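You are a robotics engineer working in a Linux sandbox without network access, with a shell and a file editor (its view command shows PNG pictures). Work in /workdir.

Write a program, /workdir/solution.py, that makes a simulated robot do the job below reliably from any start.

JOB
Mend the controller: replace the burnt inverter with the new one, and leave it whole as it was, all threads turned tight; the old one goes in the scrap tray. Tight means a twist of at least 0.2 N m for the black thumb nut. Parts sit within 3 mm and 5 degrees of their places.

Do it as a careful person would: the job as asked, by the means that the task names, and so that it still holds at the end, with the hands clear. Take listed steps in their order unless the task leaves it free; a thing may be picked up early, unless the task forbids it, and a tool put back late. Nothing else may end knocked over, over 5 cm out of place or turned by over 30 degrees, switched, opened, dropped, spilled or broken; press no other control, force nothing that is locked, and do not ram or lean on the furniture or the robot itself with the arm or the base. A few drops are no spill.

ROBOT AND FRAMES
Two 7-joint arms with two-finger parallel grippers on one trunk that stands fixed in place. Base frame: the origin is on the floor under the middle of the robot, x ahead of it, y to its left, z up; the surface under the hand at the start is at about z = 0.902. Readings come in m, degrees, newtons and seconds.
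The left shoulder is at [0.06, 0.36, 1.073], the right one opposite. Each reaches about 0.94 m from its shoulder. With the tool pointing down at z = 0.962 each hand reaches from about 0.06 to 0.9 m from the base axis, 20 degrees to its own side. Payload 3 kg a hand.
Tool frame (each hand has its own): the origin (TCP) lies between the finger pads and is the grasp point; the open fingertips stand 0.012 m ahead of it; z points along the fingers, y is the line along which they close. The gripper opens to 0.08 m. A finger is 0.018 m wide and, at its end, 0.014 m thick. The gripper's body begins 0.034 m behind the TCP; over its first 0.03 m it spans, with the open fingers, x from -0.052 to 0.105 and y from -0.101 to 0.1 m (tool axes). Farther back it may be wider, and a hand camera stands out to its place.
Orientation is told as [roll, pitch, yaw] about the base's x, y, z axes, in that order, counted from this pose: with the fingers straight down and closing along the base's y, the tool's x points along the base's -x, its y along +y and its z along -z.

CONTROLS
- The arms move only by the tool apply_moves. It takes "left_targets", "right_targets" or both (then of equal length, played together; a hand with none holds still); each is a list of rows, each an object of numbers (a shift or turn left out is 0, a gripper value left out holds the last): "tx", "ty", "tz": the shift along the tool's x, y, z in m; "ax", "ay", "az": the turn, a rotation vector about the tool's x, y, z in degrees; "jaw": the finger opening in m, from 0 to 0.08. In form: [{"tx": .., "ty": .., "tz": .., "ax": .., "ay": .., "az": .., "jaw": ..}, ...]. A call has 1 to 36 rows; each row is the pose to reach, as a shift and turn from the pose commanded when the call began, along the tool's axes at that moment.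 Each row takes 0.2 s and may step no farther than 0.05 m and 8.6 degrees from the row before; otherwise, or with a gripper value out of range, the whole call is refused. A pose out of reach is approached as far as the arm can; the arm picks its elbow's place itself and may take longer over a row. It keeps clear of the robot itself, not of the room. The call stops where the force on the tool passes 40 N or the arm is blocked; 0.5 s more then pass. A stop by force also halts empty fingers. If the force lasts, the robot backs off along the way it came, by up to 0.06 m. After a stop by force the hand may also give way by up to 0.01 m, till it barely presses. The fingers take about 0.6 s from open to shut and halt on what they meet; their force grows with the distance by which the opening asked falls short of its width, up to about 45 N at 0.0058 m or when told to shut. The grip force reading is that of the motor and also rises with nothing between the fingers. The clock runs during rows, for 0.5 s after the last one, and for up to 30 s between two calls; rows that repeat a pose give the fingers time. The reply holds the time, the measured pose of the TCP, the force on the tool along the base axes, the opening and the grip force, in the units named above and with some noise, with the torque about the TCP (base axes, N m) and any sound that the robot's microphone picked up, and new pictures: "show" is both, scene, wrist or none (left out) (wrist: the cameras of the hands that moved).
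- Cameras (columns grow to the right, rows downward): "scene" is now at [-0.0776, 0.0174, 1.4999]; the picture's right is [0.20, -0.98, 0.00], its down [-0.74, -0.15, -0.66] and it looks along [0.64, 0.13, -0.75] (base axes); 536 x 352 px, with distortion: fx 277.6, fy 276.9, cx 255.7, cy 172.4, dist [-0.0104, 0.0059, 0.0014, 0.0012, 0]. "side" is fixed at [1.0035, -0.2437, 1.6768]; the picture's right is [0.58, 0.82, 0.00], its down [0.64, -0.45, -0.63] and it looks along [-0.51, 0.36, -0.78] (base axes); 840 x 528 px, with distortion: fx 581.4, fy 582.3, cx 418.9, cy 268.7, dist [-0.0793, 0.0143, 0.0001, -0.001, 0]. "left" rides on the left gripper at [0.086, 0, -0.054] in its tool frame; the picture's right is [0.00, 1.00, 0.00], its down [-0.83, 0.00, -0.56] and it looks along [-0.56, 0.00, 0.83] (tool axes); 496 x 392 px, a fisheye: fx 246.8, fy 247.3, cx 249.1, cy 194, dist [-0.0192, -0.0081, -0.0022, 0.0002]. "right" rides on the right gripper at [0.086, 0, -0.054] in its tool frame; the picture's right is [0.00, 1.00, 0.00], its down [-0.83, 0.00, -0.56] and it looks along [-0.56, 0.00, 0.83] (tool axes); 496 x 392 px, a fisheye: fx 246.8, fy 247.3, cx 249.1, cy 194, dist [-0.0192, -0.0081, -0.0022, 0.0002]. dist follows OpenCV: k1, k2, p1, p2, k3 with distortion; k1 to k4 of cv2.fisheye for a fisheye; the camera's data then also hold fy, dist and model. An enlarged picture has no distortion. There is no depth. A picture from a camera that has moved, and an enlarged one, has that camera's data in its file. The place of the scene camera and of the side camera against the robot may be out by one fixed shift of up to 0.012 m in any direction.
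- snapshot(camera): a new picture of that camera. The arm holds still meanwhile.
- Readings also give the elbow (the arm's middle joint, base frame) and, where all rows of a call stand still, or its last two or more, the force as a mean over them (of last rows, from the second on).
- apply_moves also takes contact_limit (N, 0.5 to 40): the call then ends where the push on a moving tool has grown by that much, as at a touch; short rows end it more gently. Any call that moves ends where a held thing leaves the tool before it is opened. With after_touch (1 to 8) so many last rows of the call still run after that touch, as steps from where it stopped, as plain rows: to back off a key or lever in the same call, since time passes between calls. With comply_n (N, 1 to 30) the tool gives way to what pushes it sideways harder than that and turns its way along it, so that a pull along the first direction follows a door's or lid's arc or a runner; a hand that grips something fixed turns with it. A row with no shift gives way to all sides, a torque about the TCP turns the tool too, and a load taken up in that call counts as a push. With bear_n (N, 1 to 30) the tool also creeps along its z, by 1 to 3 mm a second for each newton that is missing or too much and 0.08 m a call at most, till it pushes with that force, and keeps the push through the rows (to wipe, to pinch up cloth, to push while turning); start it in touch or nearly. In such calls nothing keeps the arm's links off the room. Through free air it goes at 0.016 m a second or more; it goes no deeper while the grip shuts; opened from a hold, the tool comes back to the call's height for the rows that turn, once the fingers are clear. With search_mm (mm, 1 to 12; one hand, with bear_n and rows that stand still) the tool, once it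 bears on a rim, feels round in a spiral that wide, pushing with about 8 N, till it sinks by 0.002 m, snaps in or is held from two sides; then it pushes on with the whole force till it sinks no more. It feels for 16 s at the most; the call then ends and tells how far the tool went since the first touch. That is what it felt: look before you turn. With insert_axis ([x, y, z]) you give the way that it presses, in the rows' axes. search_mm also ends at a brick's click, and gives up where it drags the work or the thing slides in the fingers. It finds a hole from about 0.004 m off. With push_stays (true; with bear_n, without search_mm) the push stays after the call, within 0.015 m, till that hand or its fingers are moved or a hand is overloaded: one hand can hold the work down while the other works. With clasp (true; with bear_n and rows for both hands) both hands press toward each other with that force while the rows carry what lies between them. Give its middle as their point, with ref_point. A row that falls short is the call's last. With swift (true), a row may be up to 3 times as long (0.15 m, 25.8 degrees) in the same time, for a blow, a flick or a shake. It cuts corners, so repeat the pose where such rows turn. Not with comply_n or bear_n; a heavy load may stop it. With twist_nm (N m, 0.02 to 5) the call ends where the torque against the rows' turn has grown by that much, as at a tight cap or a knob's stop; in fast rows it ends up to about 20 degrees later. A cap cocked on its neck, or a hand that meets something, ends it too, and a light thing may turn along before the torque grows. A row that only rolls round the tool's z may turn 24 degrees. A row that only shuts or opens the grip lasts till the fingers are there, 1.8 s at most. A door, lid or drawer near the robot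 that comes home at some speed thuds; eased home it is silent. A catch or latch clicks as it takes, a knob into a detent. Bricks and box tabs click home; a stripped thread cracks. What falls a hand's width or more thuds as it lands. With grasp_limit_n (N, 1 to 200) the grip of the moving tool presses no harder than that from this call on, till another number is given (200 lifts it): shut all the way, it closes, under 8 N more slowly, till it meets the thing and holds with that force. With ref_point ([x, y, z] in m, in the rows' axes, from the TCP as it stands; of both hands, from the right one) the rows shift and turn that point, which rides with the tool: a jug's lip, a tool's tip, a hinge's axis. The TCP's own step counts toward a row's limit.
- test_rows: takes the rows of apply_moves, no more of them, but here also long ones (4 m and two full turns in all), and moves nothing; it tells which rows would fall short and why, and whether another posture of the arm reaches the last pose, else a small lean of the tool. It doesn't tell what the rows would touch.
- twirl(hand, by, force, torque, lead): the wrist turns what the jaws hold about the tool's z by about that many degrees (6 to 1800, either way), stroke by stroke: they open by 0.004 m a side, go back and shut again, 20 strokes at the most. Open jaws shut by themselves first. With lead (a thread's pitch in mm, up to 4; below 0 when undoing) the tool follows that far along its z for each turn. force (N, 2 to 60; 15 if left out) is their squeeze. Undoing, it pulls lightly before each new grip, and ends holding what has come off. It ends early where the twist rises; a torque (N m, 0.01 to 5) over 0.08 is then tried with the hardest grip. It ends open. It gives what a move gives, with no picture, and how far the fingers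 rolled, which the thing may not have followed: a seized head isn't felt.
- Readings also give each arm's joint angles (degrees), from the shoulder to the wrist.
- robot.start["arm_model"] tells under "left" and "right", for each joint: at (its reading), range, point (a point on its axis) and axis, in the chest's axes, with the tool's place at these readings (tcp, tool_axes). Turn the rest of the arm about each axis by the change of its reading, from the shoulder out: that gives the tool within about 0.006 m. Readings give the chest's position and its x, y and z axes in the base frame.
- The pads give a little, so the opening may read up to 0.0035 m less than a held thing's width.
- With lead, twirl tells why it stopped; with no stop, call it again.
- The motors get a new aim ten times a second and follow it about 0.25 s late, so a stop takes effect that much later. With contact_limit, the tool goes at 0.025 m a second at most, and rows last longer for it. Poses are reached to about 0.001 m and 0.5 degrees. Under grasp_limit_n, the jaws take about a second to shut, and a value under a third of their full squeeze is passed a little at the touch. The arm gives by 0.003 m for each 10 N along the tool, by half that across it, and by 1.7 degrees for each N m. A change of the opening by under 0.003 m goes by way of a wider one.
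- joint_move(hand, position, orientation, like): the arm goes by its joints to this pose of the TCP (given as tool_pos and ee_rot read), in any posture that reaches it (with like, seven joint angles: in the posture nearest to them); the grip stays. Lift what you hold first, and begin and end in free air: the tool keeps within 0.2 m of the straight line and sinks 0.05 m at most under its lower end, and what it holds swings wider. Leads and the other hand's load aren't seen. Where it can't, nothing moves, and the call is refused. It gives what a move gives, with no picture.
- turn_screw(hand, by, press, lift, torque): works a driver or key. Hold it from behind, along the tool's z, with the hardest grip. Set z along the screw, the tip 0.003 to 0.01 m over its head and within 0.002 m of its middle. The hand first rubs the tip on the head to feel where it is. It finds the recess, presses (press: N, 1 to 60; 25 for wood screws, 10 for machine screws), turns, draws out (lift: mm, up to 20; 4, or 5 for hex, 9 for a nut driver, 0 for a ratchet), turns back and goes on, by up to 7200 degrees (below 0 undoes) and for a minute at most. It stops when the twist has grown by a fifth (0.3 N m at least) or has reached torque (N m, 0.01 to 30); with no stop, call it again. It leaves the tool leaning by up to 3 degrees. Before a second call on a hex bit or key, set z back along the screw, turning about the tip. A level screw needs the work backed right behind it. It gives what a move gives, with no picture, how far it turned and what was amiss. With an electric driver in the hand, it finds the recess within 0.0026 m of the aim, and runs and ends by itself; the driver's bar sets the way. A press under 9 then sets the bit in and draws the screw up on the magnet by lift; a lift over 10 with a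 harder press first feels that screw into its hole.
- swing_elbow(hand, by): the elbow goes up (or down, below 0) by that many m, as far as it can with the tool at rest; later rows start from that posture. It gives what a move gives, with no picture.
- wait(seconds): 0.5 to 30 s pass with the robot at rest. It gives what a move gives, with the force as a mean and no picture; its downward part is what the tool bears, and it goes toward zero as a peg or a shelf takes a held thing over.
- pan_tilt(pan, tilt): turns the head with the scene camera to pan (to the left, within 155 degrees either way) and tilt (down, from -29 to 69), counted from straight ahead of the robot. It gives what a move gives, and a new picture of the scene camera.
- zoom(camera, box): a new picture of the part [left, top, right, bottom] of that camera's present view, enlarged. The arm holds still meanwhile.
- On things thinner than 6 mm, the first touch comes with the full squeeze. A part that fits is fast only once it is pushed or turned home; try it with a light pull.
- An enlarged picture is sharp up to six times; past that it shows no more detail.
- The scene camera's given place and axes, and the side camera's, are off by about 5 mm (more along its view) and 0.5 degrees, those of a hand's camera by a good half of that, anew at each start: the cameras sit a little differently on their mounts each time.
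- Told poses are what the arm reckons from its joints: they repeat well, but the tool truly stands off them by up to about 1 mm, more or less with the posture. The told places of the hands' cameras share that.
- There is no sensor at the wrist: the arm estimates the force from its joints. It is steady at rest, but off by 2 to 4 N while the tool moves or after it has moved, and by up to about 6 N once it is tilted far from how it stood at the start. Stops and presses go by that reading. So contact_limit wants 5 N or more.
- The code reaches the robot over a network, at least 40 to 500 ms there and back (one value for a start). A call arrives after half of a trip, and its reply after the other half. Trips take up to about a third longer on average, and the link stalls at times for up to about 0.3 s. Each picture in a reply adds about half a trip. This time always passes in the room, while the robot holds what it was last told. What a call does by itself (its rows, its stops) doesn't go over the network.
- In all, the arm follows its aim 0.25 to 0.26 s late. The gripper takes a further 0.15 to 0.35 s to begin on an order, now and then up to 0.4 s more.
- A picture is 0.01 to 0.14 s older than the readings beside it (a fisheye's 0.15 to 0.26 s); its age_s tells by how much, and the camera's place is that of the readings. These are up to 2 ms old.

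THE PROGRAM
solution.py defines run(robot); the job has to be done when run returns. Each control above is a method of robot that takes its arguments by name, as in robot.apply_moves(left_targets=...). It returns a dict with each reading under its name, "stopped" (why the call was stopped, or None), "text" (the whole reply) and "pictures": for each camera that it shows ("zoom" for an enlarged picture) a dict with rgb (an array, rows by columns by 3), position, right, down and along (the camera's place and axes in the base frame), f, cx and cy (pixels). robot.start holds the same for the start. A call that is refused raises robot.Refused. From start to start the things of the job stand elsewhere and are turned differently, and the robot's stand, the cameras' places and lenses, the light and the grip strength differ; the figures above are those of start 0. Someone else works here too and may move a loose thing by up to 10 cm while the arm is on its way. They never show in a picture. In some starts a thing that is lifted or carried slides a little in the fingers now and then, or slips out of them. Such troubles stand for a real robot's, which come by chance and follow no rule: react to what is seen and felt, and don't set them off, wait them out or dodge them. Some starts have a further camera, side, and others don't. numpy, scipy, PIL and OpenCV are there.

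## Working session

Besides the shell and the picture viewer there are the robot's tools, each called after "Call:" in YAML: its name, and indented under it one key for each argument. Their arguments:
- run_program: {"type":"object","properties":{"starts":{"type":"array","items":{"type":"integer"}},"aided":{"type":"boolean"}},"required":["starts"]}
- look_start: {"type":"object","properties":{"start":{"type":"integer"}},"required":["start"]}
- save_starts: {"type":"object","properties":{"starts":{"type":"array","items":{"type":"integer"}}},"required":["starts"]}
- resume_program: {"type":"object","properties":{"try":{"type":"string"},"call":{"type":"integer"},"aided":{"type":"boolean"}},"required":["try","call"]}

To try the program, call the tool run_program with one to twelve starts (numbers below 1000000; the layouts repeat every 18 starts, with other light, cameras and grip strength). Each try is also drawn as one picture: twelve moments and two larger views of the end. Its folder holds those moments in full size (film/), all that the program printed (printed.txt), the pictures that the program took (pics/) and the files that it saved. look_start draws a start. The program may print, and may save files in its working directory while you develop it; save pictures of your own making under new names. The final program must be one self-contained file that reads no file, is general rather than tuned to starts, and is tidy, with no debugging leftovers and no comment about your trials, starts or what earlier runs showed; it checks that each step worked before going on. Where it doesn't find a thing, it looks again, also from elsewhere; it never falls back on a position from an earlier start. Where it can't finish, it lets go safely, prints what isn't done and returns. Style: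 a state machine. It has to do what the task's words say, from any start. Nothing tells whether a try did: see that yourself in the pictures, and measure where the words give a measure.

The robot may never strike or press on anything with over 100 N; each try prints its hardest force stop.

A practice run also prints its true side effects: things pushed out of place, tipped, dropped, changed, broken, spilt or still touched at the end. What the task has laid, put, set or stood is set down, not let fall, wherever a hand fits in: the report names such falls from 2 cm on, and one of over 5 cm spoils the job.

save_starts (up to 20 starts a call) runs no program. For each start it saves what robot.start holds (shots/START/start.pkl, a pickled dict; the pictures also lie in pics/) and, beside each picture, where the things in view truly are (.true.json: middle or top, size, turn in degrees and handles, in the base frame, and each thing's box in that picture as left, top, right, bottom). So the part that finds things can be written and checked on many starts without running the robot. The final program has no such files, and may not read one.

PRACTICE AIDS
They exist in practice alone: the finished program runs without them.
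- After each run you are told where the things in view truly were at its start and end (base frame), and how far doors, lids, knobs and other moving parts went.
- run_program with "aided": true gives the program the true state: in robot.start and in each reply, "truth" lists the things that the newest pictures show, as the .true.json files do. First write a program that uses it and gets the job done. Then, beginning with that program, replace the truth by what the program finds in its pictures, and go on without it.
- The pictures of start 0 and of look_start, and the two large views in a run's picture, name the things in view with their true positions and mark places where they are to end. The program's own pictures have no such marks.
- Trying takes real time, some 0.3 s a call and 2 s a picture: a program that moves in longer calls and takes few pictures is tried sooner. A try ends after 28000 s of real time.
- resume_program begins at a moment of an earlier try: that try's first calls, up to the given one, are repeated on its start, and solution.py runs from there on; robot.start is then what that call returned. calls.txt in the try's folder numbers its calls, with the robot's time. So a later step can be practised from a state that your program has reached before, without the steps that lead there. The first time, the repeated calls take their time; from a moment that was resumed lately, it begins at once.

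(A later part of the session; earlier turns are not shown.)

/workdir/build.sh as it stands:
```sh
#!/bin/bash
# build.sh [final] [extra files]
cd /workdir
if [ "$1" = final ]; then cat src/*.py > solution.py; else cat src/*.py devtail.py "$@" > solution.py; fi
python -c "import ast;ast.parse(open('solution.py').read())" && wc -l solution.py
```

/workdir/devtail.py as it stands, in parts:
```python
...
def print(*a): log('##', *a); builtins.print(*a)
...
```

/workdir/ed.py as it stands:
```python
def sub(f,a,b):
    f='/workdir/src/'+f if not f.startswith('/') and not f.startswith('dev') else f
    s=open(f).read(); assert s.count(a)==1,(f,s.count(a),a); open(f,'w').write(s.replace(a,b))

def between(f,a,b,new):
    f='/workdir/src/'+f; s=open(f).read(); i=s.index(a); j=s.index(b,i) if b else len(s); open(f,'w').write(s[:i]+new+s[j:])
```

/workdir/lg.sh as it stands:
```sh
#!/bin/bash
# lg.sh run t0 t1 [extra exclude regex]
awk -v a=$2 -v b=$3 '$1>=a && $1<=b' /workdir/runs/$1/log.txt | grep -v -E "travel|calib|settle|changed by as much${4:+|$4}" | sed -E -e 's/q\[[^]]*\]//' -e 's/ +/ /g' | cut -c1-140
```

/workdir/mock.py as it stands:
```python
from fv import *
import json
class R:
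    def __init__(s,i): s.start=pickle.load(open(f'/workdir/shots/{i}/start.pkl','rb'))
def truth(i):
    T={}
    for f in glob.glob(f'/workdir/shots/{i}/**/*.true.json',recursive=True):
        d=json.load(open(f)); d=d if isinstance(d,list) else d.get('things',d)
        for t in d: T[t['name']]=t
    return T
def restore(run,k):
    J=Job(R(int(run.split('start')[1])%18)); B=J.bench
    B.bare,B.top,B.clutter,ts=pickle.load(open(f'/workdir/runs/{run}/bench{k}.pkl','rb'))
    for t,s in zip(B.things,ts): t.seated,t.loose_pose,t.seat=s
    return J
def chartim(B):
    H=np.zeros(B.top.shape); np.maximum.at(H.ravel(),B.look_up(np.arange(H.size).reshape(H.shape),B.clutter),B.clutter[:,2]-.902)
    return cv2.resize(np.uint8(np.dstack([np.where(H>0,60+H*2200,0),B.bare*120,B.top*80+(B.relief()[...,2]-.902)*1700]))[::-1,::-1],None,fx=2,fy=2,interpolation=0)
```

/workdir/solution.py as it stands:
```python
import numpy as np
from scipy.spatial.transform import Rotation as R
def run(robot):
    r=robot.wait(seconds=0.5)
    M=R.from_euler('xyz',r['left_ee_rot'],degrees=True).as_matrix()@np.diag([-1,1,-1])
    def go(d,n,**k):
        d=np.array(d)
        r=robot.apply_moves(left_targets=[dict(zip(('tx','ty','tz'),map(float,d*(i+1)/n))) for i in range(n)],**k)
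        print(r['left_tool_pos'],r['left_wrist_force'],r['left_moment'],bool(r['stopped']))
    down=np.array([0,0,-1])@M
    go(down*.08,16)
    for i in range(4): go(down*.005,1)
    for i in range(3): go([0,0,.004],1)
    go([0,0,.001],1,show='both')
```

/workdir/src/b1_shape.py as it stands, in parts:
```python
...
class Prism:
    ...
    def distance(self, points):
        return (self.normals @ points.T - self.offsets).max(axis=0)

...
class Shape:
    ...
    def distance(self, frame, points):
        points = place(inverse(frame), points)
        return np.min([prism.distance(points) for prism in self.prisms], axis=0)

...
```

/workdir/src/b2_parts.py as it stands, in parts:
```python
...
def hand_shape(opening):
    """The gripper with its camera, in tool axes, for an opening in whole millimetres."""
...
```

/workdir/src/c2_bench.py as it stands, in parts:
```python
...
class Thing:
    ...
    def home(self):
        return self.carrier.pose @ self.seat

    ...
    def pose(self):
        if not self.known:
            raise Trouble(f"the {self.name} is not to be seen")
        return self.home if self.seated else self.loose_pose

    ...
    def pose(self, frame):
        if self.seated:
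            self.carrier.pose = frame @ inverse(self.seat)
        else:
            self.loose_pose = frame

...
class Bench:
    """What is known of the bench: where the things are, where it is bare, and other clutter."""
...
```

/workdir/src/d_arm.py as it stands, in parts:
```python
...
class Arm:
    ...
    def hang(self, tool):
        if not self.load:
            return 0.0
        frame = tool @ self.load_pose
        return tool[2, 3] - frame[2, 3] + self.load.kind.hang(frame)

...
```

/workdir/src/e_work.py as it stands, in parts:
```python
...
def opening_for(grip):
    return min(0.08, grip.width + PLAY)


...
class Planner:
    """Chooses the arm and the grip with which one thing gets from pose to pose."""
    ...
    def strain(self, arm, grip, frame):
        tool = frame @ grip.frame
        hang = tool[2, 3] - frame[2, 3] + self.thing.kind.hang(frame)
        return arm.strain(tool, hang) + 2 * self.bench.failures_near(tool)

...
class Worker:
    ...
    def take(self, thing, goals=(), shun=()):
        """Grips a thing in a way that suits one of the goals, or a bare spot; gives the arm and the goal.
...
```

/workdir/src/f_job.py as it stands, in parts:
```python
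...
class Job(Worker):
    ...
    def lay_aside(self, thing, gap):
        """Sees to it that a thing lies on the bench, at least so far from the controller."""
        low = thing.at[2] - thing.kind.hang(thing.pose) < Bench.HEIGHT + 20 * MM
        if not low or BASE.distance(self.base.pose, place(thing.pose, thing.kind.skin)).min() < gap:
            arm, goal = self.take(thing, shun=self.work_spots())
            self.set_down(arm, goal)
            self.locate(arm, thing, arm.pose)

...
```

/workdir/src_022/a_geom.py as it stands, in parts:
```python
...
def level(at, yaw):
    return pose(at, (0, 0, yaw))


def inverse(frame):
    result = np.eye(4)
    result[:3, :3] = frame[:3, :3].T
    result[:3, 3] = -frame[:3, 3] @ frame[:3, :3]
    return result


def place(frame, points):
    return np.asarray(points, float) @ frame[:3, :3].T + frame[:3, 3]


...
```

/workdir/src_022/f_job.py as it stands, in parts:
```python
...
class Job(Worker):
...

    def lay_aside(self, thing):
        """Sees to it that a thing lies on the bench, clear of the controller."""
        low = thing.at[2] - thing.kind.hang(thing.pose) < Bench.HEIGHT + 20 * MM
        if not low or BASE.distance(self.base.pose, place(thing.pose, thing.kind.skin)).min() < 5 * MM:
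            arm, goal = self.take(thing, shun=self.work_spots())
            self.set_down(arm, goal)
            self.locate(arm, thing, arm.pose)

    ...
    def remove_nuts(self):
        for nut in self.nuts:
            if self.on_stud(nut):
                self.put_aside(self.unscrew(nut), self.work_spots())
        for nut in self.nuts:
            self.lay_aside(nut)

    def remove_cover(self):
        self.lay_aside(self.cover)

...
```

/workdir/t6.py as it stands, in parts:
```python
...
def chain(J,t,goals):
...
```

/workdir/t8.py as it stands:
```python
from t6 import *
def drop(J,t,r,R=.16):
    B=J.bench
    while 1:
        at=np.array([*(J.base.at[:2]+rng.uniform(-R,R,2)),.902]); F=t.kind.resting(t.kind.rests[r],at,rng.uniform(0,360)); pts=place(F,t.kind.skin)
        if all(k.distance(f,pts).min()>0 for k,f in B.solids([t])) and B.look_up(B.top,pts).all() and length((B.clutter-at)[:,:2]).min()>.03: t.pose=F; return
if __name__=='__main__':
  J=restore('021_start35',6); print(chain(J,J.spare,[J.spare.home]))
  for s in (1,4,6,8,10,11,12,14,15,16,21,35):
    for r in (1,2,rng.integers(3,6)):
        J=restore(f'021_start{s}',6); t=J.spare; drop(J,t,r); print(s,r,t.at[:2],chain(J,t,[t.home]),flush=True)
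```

```bash
cd /workdir && grep -n "lay_aside\|def grasp\|failures_near\|def admits" src/*.py | cut -c1-140; cat t6.py
```

```text
src/c2_bench.py:128:    def admits(self, thing, frame):
src/c2_bench.py:133:    def failures_near(self, tool):
src/e_work.py:26:        return arm.strain(tool, hang) + 2 * self.bench.failures_near(tool)
src/e_work.py:202:    def grasp(self, arm, thing, grip):
src/f_job.py:79:    def lay_aside(self, thing, gap):
src/f_job.py:118:            self.lay_aside(nut, gap=-np.inf)
src/f_job.py:121:        self.lay_aside(self.cover, gap=5 * MM)
from mock import *
import time,sys
rng=np.random.default_rng(1)
def chain(J,t,goals):
    out=[];t0=time.time()
    for k in range(5):
        p,d=J.plan_take(t,J.arms,goals,())
        if not p: out.append('NONE'); break
        L=lambda F:np.degrees(np.arccos(-(F@p.grip.frame)[2,2]))
        out.append('%s w%.0f %.0f>%.0f t%.0f'%(p.arm.name[0],p.grip.width*1000,L(t.pose),L(p.goal),np.degrees(np.arccos(np.clip(p.goal[2,2],-1,1)))))
        if d: break
        t.pose=p.goal
    return ' | '.join(out)+'  %.0fs'%(time.time()-t0)
if __name__=='__main__':
    J=restore('021_start35',6); print(chain(J,J.spare,[J.spare.home]))
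    for s in (1,4,6,8,10,11,12,14,15,16,21,35):
      for r in (1,rng.integers(2,6)):
        J=restore(f'021_start{s}',6); t=J.spare
        t.pose=t.kind.resting(t.kind.rests[r],np.array([*t.at[:2],.902]),rng.uniform(0,360)); print(s,r,t.at[:2],chain(J,t,[t.home]),flush=True)
```

```bash
cd /workdir && python - <<'E'
from ed import *
between('f_job.py','    def lay_aside(','            arm, goal = self.take(thing, shun','''    def lay_aside(self, thing):
        """Sees to it that a thing lies on the bench; the cover also has to be clear of the controller."""
        high = thing.at[2] - thing.kind.hang(thing.pose) > Bench.HEIGHT + 20 * MM
        near = BASE.distance(self.base.pose, place(thing.pose, thing.kind.skin)).min() < 5 * MM
        if high or (near and thing is self.cover):
''')
sub('f_job.py','self.lay_aside(nut, gap=-np.inf)','self.lay_aside(nut)')
sub('f_job.py','self.lay_aside(self.cover, gap=5 * MM)','self.lay_aside(self.cover)')
E
cat > t10.py <<'E'
from t8 import *
from multiprocessing import Pool
cv2.setNumThreads(1)
import t8
def one(a):
    s,w,r=a; t8.rng=np.random.default_rng(s*10+r)
    J=restore(f'021_start{s}',6 if w=='m' else 8); t=J.spare if w=='m' else J.nuts[0]; drop(J,t,r,.13)
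    g=[t.home] if w=='m' else [t.home@level((0,0,0),y) for y in CORNERS]
    return '%s %s %s'%(a,t.at[:2],chain(J,t,g))
jobs=[(s,w,r) for s in (4,6,35) for w,r in (('m',1),('m',3),('m',5),('n',0),('n',1),('n',5))]
with Pool(2) as p:
    for l in p.imap(one,jobs): print(l,flush=True)
E
export OMP_NUM_THREADS=1 OPENBLAS_NUM_THREADS=1; timeout 560 python t10.py
```

```text
(4, 'm', 1) [0.8  0.08] NONE  0s
(4, 'm', 3) [0.81 0.01] NONE  0s
(4, 'm', 5) [ 0.8  -0.01] NONE  0s
(4, 'n', 0) [0.78 0.04] NONE  0s
(4, 'n', 1) [0.8  0.08] NONE  0s
(4, 'n', 5) [ 0.8  -0.01] NONE  0s
(6, 'm', 1) [ 0.68 -0.06] NONE  0s
(6, 'm', 3) [0.71 0.17] NONE  0s
(6, 'm', 5) [0.57 0.05] r w38 60>30 t90 | r w38 0>0 t90 | l w38 30>60 t0 | l w38 0>0 t0  75s
(6, 'n', 0) [ 0.65 -0.08] r w25 15>15 t0 | l w25 0>0 t0  12s
(6, 'n', 1) [0.75 0.03] NONE  0s
(6, 'n', 5) [0.57 0.05] NONE  0s
(35, 'm', 1) [0.75 0.14] NONE  0s
(35, 'm', 3) [ 0.73 -0.11] r w16 15>15 t90 | l w16 60>30 t0 | r w38 0>0 t0  28s
(35, 'm', 5) [ 0.57 -0.1 ] r w38 60>30 t90 | l w38 10>10 t90 | l w38 30>60 t0 | l w38 0>0 t0  51smultiprocessing.pool.RemoteTraceback: 
"""
Traceback (most recent call last):
  File "/workdir/t10.py", line 7, in one
    J=restore(f'021_start{s}',6 if w=='m' else 8); t=J.spare if w=='m' else J.nuts[0]; drop(J,t,r,.13)
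  File "/workdir/mock.py", line 13, in restore
    B.bare,B.top,B.clutter,ts=pickle.load(open(f'/workdir/runs/{run}/bench{k}.pkl','rb'))
                                          ~~~~^^^^^^^^^^^^^^^^^^^^^^^^^^^^^^^^^^^^^^^^^^
FileNotFoundError: [Errno 2] No such file or directory: '/workdir/runs/021_start35/bench8.pkl'
"""

The above exception was the direct cause of the following exception:

Traceback (most recent call last):
  File "/workdir/t10.py", line 12, in <module>
    for l in p.imap(one,jobs): print(l,flush=True)
             ~~~~~~^^^^^^^^^^
FileNotFoundError: [Errno 2] No such file or directory: '/workdir/runs/021_start35/bench8.pkl'
```

```bash
cd /workdir && cat > t11.py <<'E'
from t8 import *
import t8
def why(J,t):
    B=J.bench; c=collections.Counter(); P=Planner(B,t,[])
    for arm,g in itertools.product(J.arms,t.kind.grips):
        if P.strain(arm,g,t.pose)==np.inf: continue
        tool=t.pose@g.frame; h=hand_shape(round(opening_for(g)/MM)); w=[]
        if place(tool,h.corners)[:,2].min()<.903: w.append('bench')
        for o in B.things:
            if o.known and o is not t and h.distance(tool,place(o.pose,o.kind.skin)).min()<.003: w.append(o.name[:5])
        if h.distance(tool,B.clutter).min()<.003: w.append('clut')
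        c['+'.join(w) or 'OK']+=1
    return dict(c.most_common(4)),c['OK']
if __name__=='__main__':
  for s,w,r in [(s,w,r) for s in (4,6) for w,r in (('m',1),('m',3),('m',5),('n',0),('n',1),('n',5))]+[(35,'m',1)]:
    t8.rng=np.random.default_rng(s*10+r)
    J=restore(f'021_start{s}',6 if w=='m' else 8); t=J.spare if w=='m' else J.nuts[0]; drop(J,t,r,.13)
    print(s,w,r,(place(inverse(J.base.pose),t.at)*1000)[:2].round(),why(J,t))
E
python t11.py
```

```text
4 m 1 [ 96. -79.] ({'bench+contr+spare+clut': 21, 'contr+clut': 9, 'contr+sound': 8, 'bench+contr+sound': 4}, 0)
4 m 3 [ 28. -87.] ({'contr+sound': 10, 'bench+contr+clut': 3, 'bench+contr+sound': 2, 'bench+contr+sound+clut': 2}, 0)
4 m 5 [  8. -81.] ({'bench+contr+sound+clut': 11, 'contr+sound+clut': 7, 'bench+contr+sound': 4, 'contr+sound': 2}, 0)
4 n 0 [ 54. -56.] ({'bench+contr+cover+sound+new i': 34, 'contr+cover+sound+new i': 15, 'contr+cover+sound+new i+clut': 8, 'bench+contr+cover+clut': 5}, 0)
4 n 1 [ 96. -79.] ({'bench+contr+cover+spare+clut': 4, 'bench+contr+cover+sound+spare+clut': 1, 'bench+spare+clut': 1, 'bench+contr+cover': 1}, 0)
4 n 5 [  8. -81.] ({'bench+contr+cover+sound+new i': 6, 'bench+contr+cover+sound+new i+clut': 6, 'bench+contr+cover+sound+clut': 1, 'bench+contr+cover+new i+clut': 1}, 0)
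6 m 1 [-110.    5.] ({'contr+scrap': 34, 'contr+burnt+scrap': 16, 'bench+burnt+scrap': 14, 'bench+contr+burnt+scrap': 10}, 0)
6 m 3 [129. -10.] ({'contr+sound': 9, 'bench+contr+sound': 6, 'contr': 3, 'contr+sound+clut': 2}, 0)
6 m 5 [ -0. 118.] ({'OK': 27, 'bench+contr+sound': 15, 'contr+sound': 9, 'sound': 6}, 27)
6 n 0 [-125.   40.] ({'contr+cover+new i+scrap': 23, 'contr+cover+new i': 21, 'cover+scrap': 19, 'contr+cover+burnt+scrap': 13}, 1)
6 n 1 [-15. -55.] ({'bench+contr+cover+sound+new i': 3, 'bench+contr+cover+sound+new i+scrap': 2, 'contr+cover+sound+new i': 1}, 0)
6 n 5 [ -0. 118.] ({'bench+contr+cover+sound+new i': 11, 'bench': 6, 'bench+contr+cover+sound': 3, 'bench+contr+cover+new i': 2}, 0)
35 m 1 [  28. -162.] ({'bench+spare+clut': 16, 'clut': 14, 'spare': 10, 'spare+clut': 7}, 0)
```

```bash
cd /workdir
./build.sh && python -c "
import solution"
```

```text
1730 solution.py
```

Call:
run_program:
  starts: [37,48,53,40,42,39,45,36]
  aided: true

```text
start 37: the program ran to its end; ended at 1114 s after 571 calls; force stops 0; side effects: none; picture: runs/024_start37/film.png
truly, at the start (base frame, m): motor controller base middle [0.672, 0.001, 0.95], turned -125.0 degrees; inverter middle [0.74, 0.14, 0.923], turned -100.0 degrees; blue controller cover middle [0.672, 0.001, 0.953], turned -125.0 degrees; black thumb nut middle [0.706, 0.05, 0.987], turned -125.0 degrees; black thumb nut middle [0.638, -0.048, 0.987], turned -125.0 degrees; scrap top [0.71, -0.215, 0.906], turned -90.0 degrees; spares holder middle [0.7, 0.19, 0.909], turned -90.0 degrees; scrap tray middle [0.71, -0.215, 0.919], turned -90.0 degrees; safety goggles middle [0.898, 0.15, 0.939], turned -70.0 degrees; parts scale middle [0.698, -0.45, 0.911],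 turned -90.0 degrees; parts scale tare button middle [0.612, -0.505, 0.921], slid to -0.0 (shut 0.0, open 0.002)
truly, at the end (base frame, m): motor controller base middle [0.672, 0.002, 0.95], turned -124.0 degrees; inverter middle [0.683, 0.018, 0.949], turned -124.0 degrees; inverter middle [0.74, 0.14, 0.923], turned -100.0 degrees; blue controller cover middle [0.8, -0.078, 0.929], turned 150.0 degrees; black thumb nut middle [0.61, 0.101, 0.909], turned 0.0 degrees; black thumb nut middle [0.591, -0.19, 0.909], turned 30.0 degrees; burnt inverter middle [0.71, -0.194, 0.927], turned -120.0 degrees; scrap top [0.71, -0.215, 0.906], turned -90.0 degrees; parts scale tare button middle [0.612, -0.505, 0.921], slid to -0.0 (shut 0.0, open 0.002); parts scale middle [0.698, -0.45, 0.911], turned -90.0 degrees; scrap tray middle [0.71, -0.215, 0.919], turned -90.0 degrees; spares holder middle [0.7, 0.19, 0.909], turned -90.0 degrees
truly, parts that move: parts scale tare button slides from 0 (shut) to 2 (open) mm: -0 at the start, -0 to -0 on the way, -0 at the end; left rework bench drawer slides from 0 (shut) to 415 (open) mm: 0 at the start, 0 to 0 on the way, 0 at the end
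take the cover off: the cover slipped out of the fingers
plug the new inverter in: the new inverter cannot be gripped as it must be
plug the new inverter in: the new inverter cannot be gripped as it must be
plug the new inverter in: the new inverter cannot be gripped as it must be
plug the new inverter in: the new inverter cannot be gripped as it must be
plug the new inverter in: the new inverter cannot be gripped as it must be
Not done: plug the new inverter in; put the cover on; do the nuts up tight; put the controller back

start 48: the program ran to its end; ended at 1187 s after 543 calls; force stops 0; side effects: none; picture: runs/024_start48/film.png
truly, at the start (base frame, m): motor controller base middle [0.664, 0.041, 0.95], turned -91.0 degrees; inverter middle [0.83, -0.005, 0.923], turned -65.0 degrees; blue controller cover middle [0.664, 0.041, 0.953], turned -91.0 degrees; black thumb nut middle [0.665, 0.101, 0.987], turned -91.0 degrees; black thumb nut middle [0.663, -0.019, 0.987], turned -91.0 degrees; scrap top [0.715, -0.134, 0.906], turned 0.0 degrees; spares holder middle [0.7, 0.19, 0.909], turned -90.0 degrees; safety goggles middle [0.898, 0.15, 0.939], turned -70.0 degrees; scrap tray middle [0.715, -0.134, 0.919], turned 0.0 degrees; parts scale tare button middle [0.612, -0.505, 0.921], slid to -0.0 (shut 0.0, open 0.002); parts scale middle [0.698, -0.45, 0.911], turned -90.0 degrees
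truly, at the end (base frame, m): motor controller base middle [0.664, 0.04, 0.95], turned -91.0 degrees; inverter middle [0.664, 0.02, 0.949], turned -91.0 degrees; blue controller cover middle [0.664, 0.039, 0.953], turned -91.0 degrees; black thumb nut middle [0.561, 0.203, 0.909], turned 142.0 degrees; black thumb nut middle [0.59, -0.15, 0.909], turned 43.0 degrees; burnt inverter middle [0.715, -0.134, 0.927], turned -90.0 degrees; scrap top [0.715, -0.134, 0.906], turned 0.0 degrees; parts scale tare button middle [0.612, -0.505, 0.921], slid to -0.0 (shut 0.0, open 0.002); parts scale middle [0.698, -0.45, 0.911], turned -90.0 degrees; spares holder middle [0.7, 0.19, 0.909], turned -90.0 degrees; scrap tray middle [0.715, -0.134, 0.919], turned 0.0 degrees
truly, parts that move: parts scale tare button slides from 0 (shut) to 2 (open) mm: -0 at the start, -0 to -0 on the way, -0 at the end; left rework bench drawer slides from 0 (shut) to 415 (open) mm: 0 at the start, 0 to 0 on the way, 0 at the end
do the nuts up tight: the thumb nut slipped out of the fingers
do the nuts up tight: the thumb nut cannot be gripped as it must be
do the nuts up tight: the thumb nut cannot be gripped as it must be
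do the nuts up tight: the thumb nut cannot be gripped as it must be
do the nuts up tight: the thumb nut cannot be gripped as it must be
Not done: do the nuts up tight; put the controller back

start 53: the program ran to its end; ended at 1866 s after 852 calls; force stops 0; side effects: none; picture: runs/024_start53/film.png
truly, at the start (base frame, m): motor controller base middle [0.652, 0.008, 0.95], turned -49.0 degrees; inverter middle [0.632, 0.197, 0.91], turned -46.0 degrees; blue controller cover middle [0.652, 0.008, 0.953], turned -49.0 degrees; black thumb nut middle [0.612, 0.053, 0.987], turned -49.0 degrees; black thumb nut middle [0.691, -0.037, 0.987], turned -49.0 degrees; scrap top [0.71, -0.215, 0.906], turned -90.0 degrees; scrap tray middle [0.71, -0.215, 0.919], turned -90.0 degrees; spares holder middle [0.7, 0.19, 0.909], turned -90.0 degrees; parts scale middle [0.698, -0.45, 0.911], turned -90.0 degrees; parts scale tare button middle [0.612, -0.505, 0.921], slid to -0.0 (shut 0.0, open 0.002); pliers middle [0.942, -0.105, 0.91], turned -60.0 degrees
truly, at the end (base frame, m): motor controller base middle [0.652, 0.007, 0.95], turned -50.0 degrees; inverter middle [0.639, 0.022, 0.949], turned -50.0 degrees; inverter middle [0.665, -0.009, 0.949], turned -50.0 degrees; blue controller cover middle [0.652, 0.006, 0.953], turned -50.0 degrees; black thumb nut middle [0.614, 0.053, 0.987], turned 14.0 degrees; black thumb nut middle [0.69, -0.04, 0.987], turned 60.0 degrees; burnt inverter middle [0.71, -0.195, 0.927], turned 30.0 degrees; scrap top [0.71, -0.215, 0.906], turned -90.0 degrees; parts scale tare button middle [0.612, -0.505, 0.921], slid to -0.0 (shut 0.0, open 0.002); parts scale middle [0.698, -0.45, 0.911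], turned -90.0 degrees; scrap tray middle [0.71, -0.215, 0.919], turned -90.0 degrees; spares holder middle [0.7, 0.19, 0.909], turned -90.0 degrees
truly, parts that move: parts scale tare button slides from 0 (shut) to 2 (open) mm: -0 at the start, -0 to -0 on the way, -0 at the end; left rework bench drawer slides from 0 (shut) to 415 (open) mm: 0 at the start, 0 to 0 on the way, 0 at the end
put the burnt inverter in the scrap tray: the right hand met something on its way down
put the burnt inverter in the scrap tray: the fingers did not close on the burnt inverter
put the burnt inverter in the scrap tray: the burnt inverter slipped out of the fingers
put the cover on: the cover slipped out of the fingers
The controller is mended.

start 40: the program ran to its end; ended at 1011 s after 494 calls; force stops 0; side effects: none; picture: runs/024_start40/film.png
truly, at the start (base frame, m): motor controller base middle [0.719, -0.012, 0.95], turned -94.0 degrees; inverter middle [0.593, 0.173, 0.923], turned -21.0 degrees; blue controller cover middle [0.719, -0.012, 0.953], turned -94.0 degrees; black thumb nut middle [0.723, 0.048, 0.987], turned -94.0 degrees; black thumb nut middle [0.715, -0.071, 0.987], turned -94.0 degrees; scrap top [0.71, -0.215, 0.906], turned -90.0 degrees; parts scale middle [0.698, -0.45, 0.911], turned -90.0 degrees; parts scale tare button middle [0.612, -0.505, 0.921], slid to -0.0 (shut 0.0, open 0.002); scrap tray middle [0.71, -0.215, 0.919], turned -90.0 degrees; spares holder middle [0.7, 0.19, 0.909], turned -90.0 degrees; safety goggles middle [0.898, 0.15, 0.939], turned -70.0 degrees; plastic beaker middle [0.998, -0.36, 0.942], turned 0.0 degrees; bottle cap middle [1.008, -0.52, 1.045], turned -90.0 degrees
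truly, at the end (base frame, m): motor controller base middle [0.72, -0.01, 0.95], turned -95.0 degrees; inverter middle [0.719, -0.03, 0.949], turned -94.0 degrees; blue controller cover middle [0.721, -0.01, 0.953], turned -94.0 degrees; black thumb nut middle [0.725, 0.05, 0.987], turned 51.0 degrees; black thumb nut middle [0.715, -0.07, 0.987], turned -43.0 degrees; burnt inverter middle [0.71, -0.195, 0.927], turned -90.0 degrees; scrap top [0.71, -0.215, 0.906], turned -90.0 degrees; parts scale tare button middle [0.612, -0.505, 0.921], slid to -0.0 (shut 0.0, open 0.002); parts scale middle [0.698, -0.45, 0.911], turned -90.0 degrees; scrap tray middle [0.71, -0.215, 0.919], turned -90.0 degrees; spares holder middle [0.7, 0.19, 0.909], turned -90.0 degrees
truly, parts that move: parts scale tare button slides from 0 (shut) to 2 (open) mm: -0 at the start, -0 to -0 on the way, -0 at the end; left rework bench drawer slides from 0 (shut) to 415 (open) mm: 0 at the start, 0 to 0 on the way, 0 at the end
The controller is mended.

start 42: the program ran to its end; ended at 1092 s after 473 calls; force stops 0; side effects: none; picture: runs/024_start42/film.png
truly, at the start (base frame, m): motor controller base middle [0.692, 0.047, 0.95], turned -92.0 degrees; inverter middle [0.781, -0.02, 0.923], turned -23.0 degrees; blue controller cover middle [0.692, 0.047, 0.953], turned -92.0 degrees; black thumb nut middle [0.694, 0.107, 0.987], turned -92.0 degrees; black thumb nut middle [0.689, -0.013, 0.987], turned -92.0 degrees; scrap top [0.71, -0.165, 0.906], turned -90.0 degrees; scrap tray middle [0.71, -0.165, 0.919], turned -90.0 degrees; parts scale middle [0.698, -0.4, 0.911], turned -90.0 degrees; parts scale tare button middle [0.612, -0.455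, 0.921], slid to -0.0 (shut 0.0, open 0.002); spares holder middle [0.7, 0.24, 0.909], turned -90.0 degrees; plastic beaker middle [0.998, -0.31, 0.942], turned 0.0 degrees; pliers middle [0.942, -0.055, 0.91], turned -60.0 degrees; bottle cap middle [1.008, -0.47, 1.045], turned -90.0 degrees; left rework bench drawer middle [0.696, -0.021, 0.778], slid to 0.0 (shut 0.0, open 0.415)
truly, at the end (base frame, m): motor controller base middle [0.691, 0.047, 0.95], turned -93.0 degrees; inverter middle [0.69, 0.027, 0.949], turned -93.0 degrees; blue controller cover middle [0.692, 0.047, 0.953], turned -94.0 degrees; black thumb nut middle [0.695, 0.107, 0.987], turned 28.0 degrees; black thumb nut middle [0.688, -0.013, 0.987], turned 50.0 degrees; burnt inverter middle [0.71, -0.144, 0.927], turned -90.0 degrees; scrap top [0.71, -0.165, 0.906], turned -90.0 degrees; parts scale tare button middle [0.612, -0.455, 0.921], slid to -0.0 (shut 0.0, open 0.002); parts scale middle [0.698, -0.4, 0.911], turned -90.0 degrees; spares holder middle [0.7, 0.24, 0.909], turned -90.0 degrees; scrap tray middle [0.71, -0.165, 0.919], turned -90.0 degrees
truly, parts that move: parts scale tare button slides from 0 (shut) to 2 (open) mm: -0 at the start, -0 to -0 on the way, -0 at the end; left rework bench drawer slides from 0 (shut) to 415 (open) mm: 0 at the start, 0 to 0 on the way, 0 at the end
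The controller is mended.

start 39: the program ran to its end; ended at 1619 s after 835 calls; force stops 0; side effects: none; picture: runs/024_start39/film.png
truly, at the start (base frame, m): motor controller base middle [0.645, 0.021, 0.95], turned -88.0 degrees; inverter middle [0.748, 0.122, 0.923], turned 38.0 degrees; blue controller cover middle [0.645, 0.021, 0.953], turned -88.0 degrees; black thumb nut middle [0.643, 0.08, 0.987], turned -88.0 degrees; black thumb nut middle [0.648, -0.039, 0.987], turned -88.0 degrees; scrap top [0.71, -0.215, 0.906], turned -90.0 degrees; spares holder middle [0.7, 0.19, 0.909], turned -90.0 degrees; scrap tray middle [0.71, -0.215, 0.919], turned -90.0 degrees; safety goggles middle [0.898, 0.15, 0.939], turned -70.0 degrees; parts scale middle [0.698, -0.45, 0.911], turned -90.0 degrees; parts scale tare button middle [0.612, -0.505, 0.921], slid to -0.0 (shut 0.0, open 0.002)
truly, at the end (base frame, m): motor controller base middle [0.644, 0.019, 0.95], turned -88.0 degrees; inverter middle [0.644, 0.039, 0.949], turned -88.0 degrees; inverter middle [0.645, -0.002, 0.949], turned -88.0 degrees; blue controller cover middle [0.645, 0.019, 0.953], turned -88.0 degrees; black thumb nut middle [0.642, 0.079, 0.987], turned 72.0 degrees; black thumb nut middle [0.647, -0.041, 0.987], turned 62.0 degrees; burnt inverter middle [0.709, -0.194, 0.927], turned -90.0 degrees; scrap top [0.71, -0.215, 0.906], turned -90.0 degrees; parts scale tare button middle [0.612, -0.505, 0.921], slid to -0.0 (shut 0.0, open 0.002); parts scale middle [0.698, -0.45, 0.911], turned -90.0 degrees; scrap tray middle [0.71, -0.215, 0.919], turned -90.0 degrees; spares holder middle [0.7, 0.19, 0.909], turned -90.0 degrees
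truly, parts that move: parts scale tare button slides from 0 (shut) to 2 (open) mm: -0 at the start, -0 to -0 on the way, -0 at the end; left rework bench drawer slides from 0 (shut) to 415 (open) mm: 0 at the start, 0 to 0 on the way, 0 at the end
put the cover on: the cover does not go into its place
put the cover on: the fingers did not close on the cover
put the cover on: the cover does not go into its place
The controller is mended.

start 45: the program ran to its end; ended at 1006 s after 491 calls; force stops 0; side effects: none; picture: runs/024_start45/film.png
truly, at the start (base frame, m): motor controller base middle [0.741, -0.114, 0.95], turned -91.0 degrees; inverter middle [0.659, -0.048, 0.923], turned -19.0 degrees; blue controller cover middle [0.741, -0.114, 0.953], turned -91.0 degrees; black thumb nut middle [0.742, -0.054, 0.987], turned -91.0 degrees; black thumb nut middle [0.74, -0.174, 0.987], turned -91.0 degrees; scrap top [0.76, -0.315, 0.906], turned -90.0 degrees; spares holder middle [0.75, 0.09, 0.909], turned -90.0 degrees; scrap tray middle [0.76, -0.315, 0.919], turned -90.0 degrees; parts scale tare button middle [0.662, -0.605, 0.921], slid to -0.0 (shut 0.0, open 0.002); parts scale middle [0.748, -0.55, 0.911], turned -90.0 degrees; safety goggles middle [0.948, 0.05, 0.939], turned -70.0 degrees
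truly, at the end (base frame, m): motor controller base middle [0.741, -0.113, 0.95], turned -92.0 degrees; inverter middle [0.741, -0.133, 0.949], turned -91.0 degrees; blue controller cover middle [0.741, -0.113, 0.953], turned -92.0 degrees; black thumb nut middle [0.743, -0.053, 0.987], turned -90.0 degrees; black thumb nut middle [0.739, -0.173, 0.987], turned 81.0 degrees; burnt inverter middle [0.763, -0.294, 0.927], turned -90.0 degrees; scrap top [0.76, -0.315, 0.906], turned -90.0 degrees; scrap tray middle [0.76, -0.315, 0.919], turned -90.0 degrees; parts scale tare button middle [0.662, -0.605, 0.921], slid to -0.0 (shut 0.0, open 0.002)
truly, parts that move: parts scale tare button slides from 0 (shut) to 2 (open) mm: -0 at the start, -0 to -0 on the way, -0 at the end; left rework bench drawer slides from 0 (shut) to 415 (open) mm: 0 at the start, 0 to 0 on the way, 0 at the end
The controller is mended.

start 36: the program ran to its end; ended at 1035 s after 559 calls; force stops 0; side effects: none; picture: runs/024_start36/film.png
truly, at the start (base frame, m): motor controller base middle [0.6, 0.05, 0.95], turned -98.0 degrees; inverter middle [0.696, 0.091, 0.923], turned -119.0 degrees; blue controller cover middle [0.6, 0.05, 0.953], turned -98.0 degrees; black thumb nut middle [0.608, 0.11, 0.987], turned -98.0 degrees; black thumb nut middle [0.592, -0.009, 0.987], turned -98.0 degrees; scrap top [0.707, -0.143, 0.906], turned 160.0 degrees; scrap tray middle [0.707, -0.143, 0.919], turned 160.0 degrees; spares holder middle [0.7, 0.19, 0.909], turned -90.0 degrees; parts scale middle [0.698, -0.45, 0.911], turned -90.0 degrees
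truly, at the end (base frame, m): motor controller base middle [0.6, 0.05, 0.95], turned -99.0 degrees; inverter middle [0.603, 0.07, 0.949], turned -99.0 degrees; inverter middle [0.597, 0.03, 0.949], turned -99.0 degrees; blue controller cover middle [0.6, 0.05, 0.953], turned -99.0 degrees; black thumb nut middle [0.609, 0.109, 0.987], turned 51.0 degrees; black thumb nut middle [0.59, -0.009, 0.987], turned -11.0 degrees; burnt inverter middle [0.708, -0.142, 0.927], turned -90.0 degrees; scrap top [0.707, -0.143, 0.906], turned 160.0 degrees; parts scale tare button middle [0.612, -0.505, 0.921], slid to -0.0 (shut 0.0, open 0.002); parts scale middle [0.698, -0.45, 0.911], turned -90.0 degrees; spares holder middle [0.7, 0.19, 0.909], turned -90.0 degrees; scrap tray middle [0.707, -0.143, 0.919], turned 160.0 degrees
truly, parts that move: parts scale tare button slides from 0 (shut) to 2 (open) mm: -0 at the start, -0 to -0 on the way, -0 at the end; left rework bench drawer slides from 0 (shut) to 415 (open) mm: 0 at the start, 0 to 0 on the way, 0 at the end
put the cover on: the right hand met something on its way down
The controller is mended.
```

```bash
cd /workdir; for r in 37 48 53 39 36; do echo "== $r"; grep -E "^ *[0-9.]+ ##" runs/024_start$r/log.txt | cut -c1-100 | head -5; done; grep -h END runs/024*/log.txt | tr '\n' ' '
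```

```text
== 37
 379.2 ## take the cover off: the cover slipped out of the fingers
 648.3 ## plug the new inverter in: the new inverter cannot be gripped as it must be
 766.0 ## plug the new inverter in: the new inverter cannot be gripped as it must be
 879.6 ## plug the new inverter in: the new inverter cannot be gripped as it must be
 993.5 ## plug the new inverter in: the new inverter cannot be gripped as it must be
== 48
 753.0 ## do the nuts up tight: the thumb nut slipped out of the fingers
 877.0 ## do the nuts up tight: the thumb nut cannot be gripped as it must be
 978.7 ## do the nuts up tight: the thumb nut cannot be gripped as it must be
1079.2 ## do the nuts up tight: the thumb nut cannot be gripped as it must be
1179.9 ## do the nuts up tight: the thumb nut cannot be gripped as it must be
== 53
 456.9 ## put the burnt inverter in the scrap tray: the right hand met something on its way down
 653.1 ## put the burnt inverter in the scrap tray: the fingers did not close on the burnt inverter
 969.6 ## put the burnt inverter in the scrap tray: the burnt inverter slipped out of the fingers
1331.2 ## put the cover on: the cover slipped out of the fingers
1866.0 ## The controller is mended.
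== 39
 717.0 ## put the cover on: the cover does not go into its place
 833.0 ## put the cover on: the fingers did not close on the cover
1138.7 ## put the cover on: the cover does not go into its place
1619.0 ## The controller is mended.
== 36
 539.6 ## put the cover on: the right hand met something on its way down
1034.5 ## The controller is mended.
1034.5 END cpu 66 1113.5 END cpu 114 1619.0 END cpu 99 1010.9 END cpu 59 1092.4 END cpu 78 1005.7 END cpu 61 1186.5 END cpu 113 1866.0 END cpu 338 
```

```bash
cd /workdir && ./lg.sh 024_start39 670 835 " n1 " ; echo; ./lg.sh 024_start36 505 545 " n1 "
```

```text
 674.6 touch True r (646.6 16.7 978.0 y92.4 t15.0) w57.8 F[-3.4 0.8 1.3] dz 8.4
 675.8 fit#63 COVER n6 v1 (-6.0 -0.1 21.1 y0.7 t165.0) like 0.82 
 675.8 load True [-5.99 -0.1 21.06] (648.5 15.4 974.9 y92.3 t0.0) err [ 0.55 0.44 -1.1 ] yaw -88.0 tilt 0
 680.0 touch True r (648.2 17.5 995.8 y92.4 t15.0) w57.8 F[ 0.4 -1.1 -1.3] dz 26.2
 686.3 touch True r (646.9 18.0 995.4 y92.6 t15.1) w57.8 F[-2.4 -0.8 1.4] dz 25.8
 694.5 touch True r (649.2 17.1 996.0 y92.4 t14.9) w57.8 F[ 0.1 -1.7 1.3] dz 26.4
 695.6 fit#64 COVER n6 v1 (-5.9 -0.1 21.0 y0.8 t165.0) like 0.81 
 695.6 load True [-5.94 -0.05 21.01] (648.3 17.5 974.5 y92.3 t0.4) err [ 0.31 0.45 -1.53] yaw -88.0 tilt 1
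 701.1 touch True r (649.0 19.5 995.9 y92.4 t14.9) w57.8 F[ 0.6 -0.5 1. ] dz 26.4
 707.3 touch True r (648.1 19.2 996.0 y92.5 t15.0) w57.8 F[ 1.7 -1.7 0.1] dz 26.5
 715.9 touch True r (648.0 17.9 987.5 y92.3 t15.3) w57.8 F[-1.5 -2.4 -2. ] dz 18.0
 717.0 ## put the cover on: the cover does not go into its place
 726.5 fit#65 COVER n6 v1 (-5.9 -0.1 21.0 y-0.2 t165.0) like 0.80 
 726.5 load True [-5.95 -0.06 21.02] (769.7 -39.8 1038.3 y-90.0 t0.1) err [ 0.74 -0.76 -0.75] yaw 90.0 tilt 0
 732.1 lower r (770.1 -39.5 958.1 y-89.8 t15.1) w57.8 F[ 0.2 -1. 0.1]
 735.2 touch True r (770.0 -39.4 950.2 y-90.3 t15.0) w57.8 F[0.6 0.3 1.5] dz 3.4
 738.8 let_go r (770.0 -44.3 1024.5 y-90.4 t15.0) w70.8 F[-0.7 -0.4 1.3]
 742.0 fit#66 COVER n7 v2 (769.9 -39.5 928.6 y-90.6 t0.0) like 0.82 err [-0.14 -0.48 -0.44] yaw 90.0 tilt 0
 746.0 let_go r (770.6 -49.2 1043.9 y-90.4 t15.0) w79.8 F[-1. -1.3 0.9]
 772.4 fit#68 COVER n7 v2 (770.6 -39.2 927.1 y-90.4 t0.0) like 0.70 err [ 0.63 -0.23 -1.92] yaw 90.0 tilt 0
 782.6 fit#70 BASE n7 v2 (645.1 17.6 900.5 y92.1 t0.0) like 0.49 err [-0.94 -0.41 -1.54] yaw -88.0 tilt 0
 788.4 fit#71 NUT n7 v2 (589.8 220.0 909.3 y30.5 t0.0) like 0.67 err [-0.22 -0.04 0.32] yaw 90.0 tilt 0
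 796.5 fit#73 NUT n7 v2 (590.8 -170.2 908.0 y150.4 t0.2) like 0.64 err [ 0.83 -0.19 -0.95] yaw 91.0 tilt 0
 801.2 fit#75 TRAY n7 v2 (710.0 -216.2 917.0 y89.8 t0.0) like 0.78 err [-0.03 -1.16 -1.98] yaw -90.0 tilt 0
 809.9 fit#76 HOLDER n7 v2 (700.0 189.8 907.7 y89.8 t0.0) like 0.71 err [-0.02 -0.19 -1.32] yaw -90.0 tilt 0
 813.3 STATE put the cover on cpu 53
 819.9 fit#77 COVER n7 v2 (770.4 -38.9 928.1 y-90.6 t0.0) like 0.40 err [ 0.39 -86.95 -0.92] yaw 90.0 tilt 0
 827.9 lower r (770.5 -39.3 949.3 y89.1 t14.0) w70.8 F[-0.5 -1.1 1.8]
 833.0 ## put the cover on: the fingers did not close on the cover

 506.5 lower l (597.7 30.1 979.4 y-97.3 t20.8) w37.4 F[-0.2 -1. -2. ]
 506.5 fit#47 MODULE n6 v1 (6.9 -0.9 15.9 y-178.7 t159.0) like 0.07 
 506.5 load False [ 4.56 -0.06 17.43] (597.3 28.2 961.5 y82.6 t0.1) err [-0.7 0.2 -0.51] yaw -97.0 tilt 1
 512.4 >> heard: snap
 512.4 touch False l (597.1 31.5 966.8 y-97.2 t20.9) w37.4 F[-3.1 2.7 18.2] dz 10.6
 517.0 let_go l (597.1 38.1 1015.7 y-97.2 t20.8) w50.4 F[-0.2 -1.8 -2. ]
 521.4 fit#48 MODULE n7 v2 (596.5 29.0 949.4 y82.7 t0.0) like 0.44 err [-0.45 -0. 0.44] yaw -97.0 tilt 0
 521.4 fit#50 BASE n7 v2 (598.9 48.4 900.5 y82.4 t0.0) like 0.62 err [-0.14 -0.64 -1.51] yaw -98.0 tilt 0
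 521.4 STATE put the cover on cpu 37
 532.6 fit#51 COVER n7 v2 (610.3 -250.5 927.6 y150.1 t0.3) like 0.40 err [16.34 43.52 -1.38] yaw -30.0 tilt 0
 539.6 ## put the cover on: the right hand met something on its way down
 542.7 let_go r (609.9 -250.6 1023.4 y150.0 t0.5) w80.1 F[ 0. -2.3 0.6]
```

```bash
cd /workdir; ./lg.sh 024_start39 540 672 " n1 |fit#.*n6" | cut -c1-120; echo; ./lg.sh 024_start39 1210 1300 " n1 |fit#.*n6|stroke" | cut -c1-120
```

```text
 542.7 lower r (811.5 -110.2 950.3 y150.2 t14.3) w71.4 F[ 0.5 -1.4 0.9]
 548.1 seize r (811.0 -109.6 950.1 y150.2 t13.9) w57.8 F[-0.8 -0.5 2.8]
 555.7 fit#56 BASE n7 v2 (647.0 18.3 899.6 y92.3 t0.0) like 0.86 err [ 2.04 -0.68 -2.44] yaw -87.0 tilt 0
 557.5 load True [-5.62 -0.25 21.26] (647.2 18.7 1037.7 y91.7 t0.1) err [ 0.24 0.69 -1.29] yaw -88.0 tilt 0
 562.8 lower r (647.3 17.2 997.5 y92.9 t13.9) w57.8 F[-0.1 -0.7 -1.7]
 562.8 load True [-5.63 -0.08 21.23] (647.3 17.6 975.5 y92.8 t0.1) err [ 0.33 -0.43 -1.46] yaw -87.0 tilt 0
 568.2 touch True r (646.6 18.6 995.2 y92.6 t13.9) w57.8 F[-1.5 0.8 -0.7] dz 25.5
 576.6 touch True r (646.7 18.3 978.1 y92.5 t13.9) w57.8 F[-2.2 2.3 0.5] dz 8.4
 584.7 touch True r (646.7 18.1 978.1 y92.4 t13.9) w57.8 F[-3.2 1.8 0.2] dz 8.4
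 585.9 load True [-5.63 -0.08 21.23] (649.2 16.4 974.8 y91.7 t0.4) err [ 0.17 0.41 -1.16] yaw -88.0 tilt 0
 592.2 touch True r (647.5 19.3 986.2 y92.1 t14.3) w57.8 F[ 0.6 -0.8 -0.7] dz 16.5
 599.3 touch True r (647.4 19.6 978.3 y92.2 t13.9) w57.8 F[ 1.1 -0.7 0.9] dz 8.6
 607.4 touch True r (646.6 19.2 977.8 y92.0 t13.6) w57.8 F[ 1.8 -4.2 2.1] dz 8.1
 608.6 load True [-5.63 -0.08 21.23] (645.6 20.5 975.1 y92.6 t0.7) err [ 0.63 0.5 -0.87] yaw -87.0 tilt 1
 616.4 touch True r (646.8 18.6 977.6 y92.2 t13.6) w57.8 F[ 2.5 -0.9 0.6] dz 7.9
 622.9 touch True r (646.1 18.3 977.2 y92.0 t13.8) w57.8 F[ 4. 0.1 -1.2] dz 7.5
 630.5 touch True r (646.1 18.9 977.5 y92.3 t14.1) w57.8 F[ 4.5 -1.7 0.7] dz 7.8
 631.6 load True [-5.82 -0.08 21.07] (642.8 19.9 975.2 y92.6 t0.2) err [-0.21 -0.08 -0.76] yaw -87.0 tilt 0
 637.2 touch True r (645.7 17.9 994.3 y92.4 t15.0) w57.8 F[ 2.9 -0.1 -1.4] dz 24.7
 644.0 touch True r (645.6 18.0 987.8 y92.6 t14.5) w57.8 F[ 2.8 3.5 -1.1] dz 18.2
 653.0 touch True r (645.6 16.5 978.0 y92.6 t15.0) w57.8 F[0.1 0.4 1.3] dz 8.4
 654.1 load True [-5.99 -0.1 21.06] (645.7 16.9 975.1 y92.0 t0.5) err [ 0.65 -0.11 -0.89] yaw -88.0 tilt 0
 658.5 touch True r (647.2 17.1 996.1 y92.1 t14.9) w57.8 F[ 0.7 -2.5 0.5] dz 26.5
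 666.6 touch True r (646.5 16.7 978.2 y92.6 t15.1) w57.8 F[-4.3 -1.1 1.6] dz 8.6

1218.1 fit#117 HOLDER n7 v2 (699.7 189.8 908.7 y89.6 t0.0) like 0.62 err [-0.32 -0.18 -0.28] yaw -90.0 tilt 0
1221.4 STATE put the cover on cpu 82
1226.8 fit#118 COVER n7 v2 (690.3 279.8 928.0 y-179.8 t0.1) like 0.70 err [ 1.3 -0.18 -1.03] yaw 0.0 tilt 0
1234.2 lower l (690.8 279.6 948.8 y0.1 t0.4) w70.8 F[-0.8 -1.2 0.6]
1237.1 seize l (689.9 279.8 949.1 y0.1 t0.3) w57.8 F[-3.4 -0.1 -0.9]
1245.5 fit#120 BASE n7 v2 (645.1 17.6 900.7 y92.6 t0.0) like 0.88 err [ 0.12 -0.37 -1.31] yaw -87.0 tilt 0
1247.4 load True [-0.29 0.11 20.77] (645.3 17.5 1039.4 y92.5 t0.7) err [ 0.33 -0.48 -0.57] yaw -87.0 tilt 1
1252.6 lower l (645.6 17.4 997.0 y-87.4 t0.6) w57.8 F[-0.7 -1.3 -1.7]
1252.6 load True [-0.26 0.22 20.69] (645.7 17.0 976.3 y92.4 t0.4) err [ 0.74 -0.03 -0.69] yaw -87.0 tilt 0
1260.8 touch True l (645.2 18.4 972.9 y-86.9 t0.3) w57.8 F[-3. -1.1 1.4] dz 4.3
1264.0 let_go l (644.6 18.3 1023.6 y-86.9 t0.4) w70.8 F[-0.7 -0.1 0.3]
1267.2 fit#123 COVER n7 v2 (645.2 18.2 952.3 y92.9 t0.0) like 0.82 err [ 0.19 0.19 -0.7 ] yaw -87.0 tilt 0
1267.2 fit#125 BASE n7 v2 (645.4 17.8 901.9 y92.5 t0.0) like 0.70 err [ 0.37 -0.21 -0.06] yaw -87.0 tilt 0
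1267.2 STATE do the nuts up tight cpu 86
1273.0 fit#126 NUT n7 v2 (590.0 219.5 908.4 y30.8 t0.0) like 0.56 err [ 0.01 -0.55 -0.62] yaw 90.0 tilt 0
1281.8 lower l (590.0 219.6 916.4 y-59.3 t0.3) w37.8 F[-0.8 1.2 1. ]
1283.1 seize l (590.0 219.6 916.3 y-59.3 t0.3) w24.2 F[-0.3 1. 0.8]
1290.3 fit#128 COVER n7 v2 (645.5 18.3 952.4 y93.2 t0.0) like 0.63 err [ 0.47 0.33 -0.56] yaw -87.0 tilt 0
1292.1 load True [0.3 0.1 7.25] (642.5 78.1 1020.3 y32.8 t1.3) err [0.51 0.08 0.35] yaw 93.0 tilt 1
1295.0 lower l (642.6 77.9 1015.9 y-58.2 t1.0) w24.1 F[-0.8 -0.5 -0.2]
1295.0 load True [0.3 0.1 7.25] (642.6 78.3 1008.7 y32.3 t0.3) err [ 0.63 0.27 -0.35] yaw 92.0 tilt 0
```

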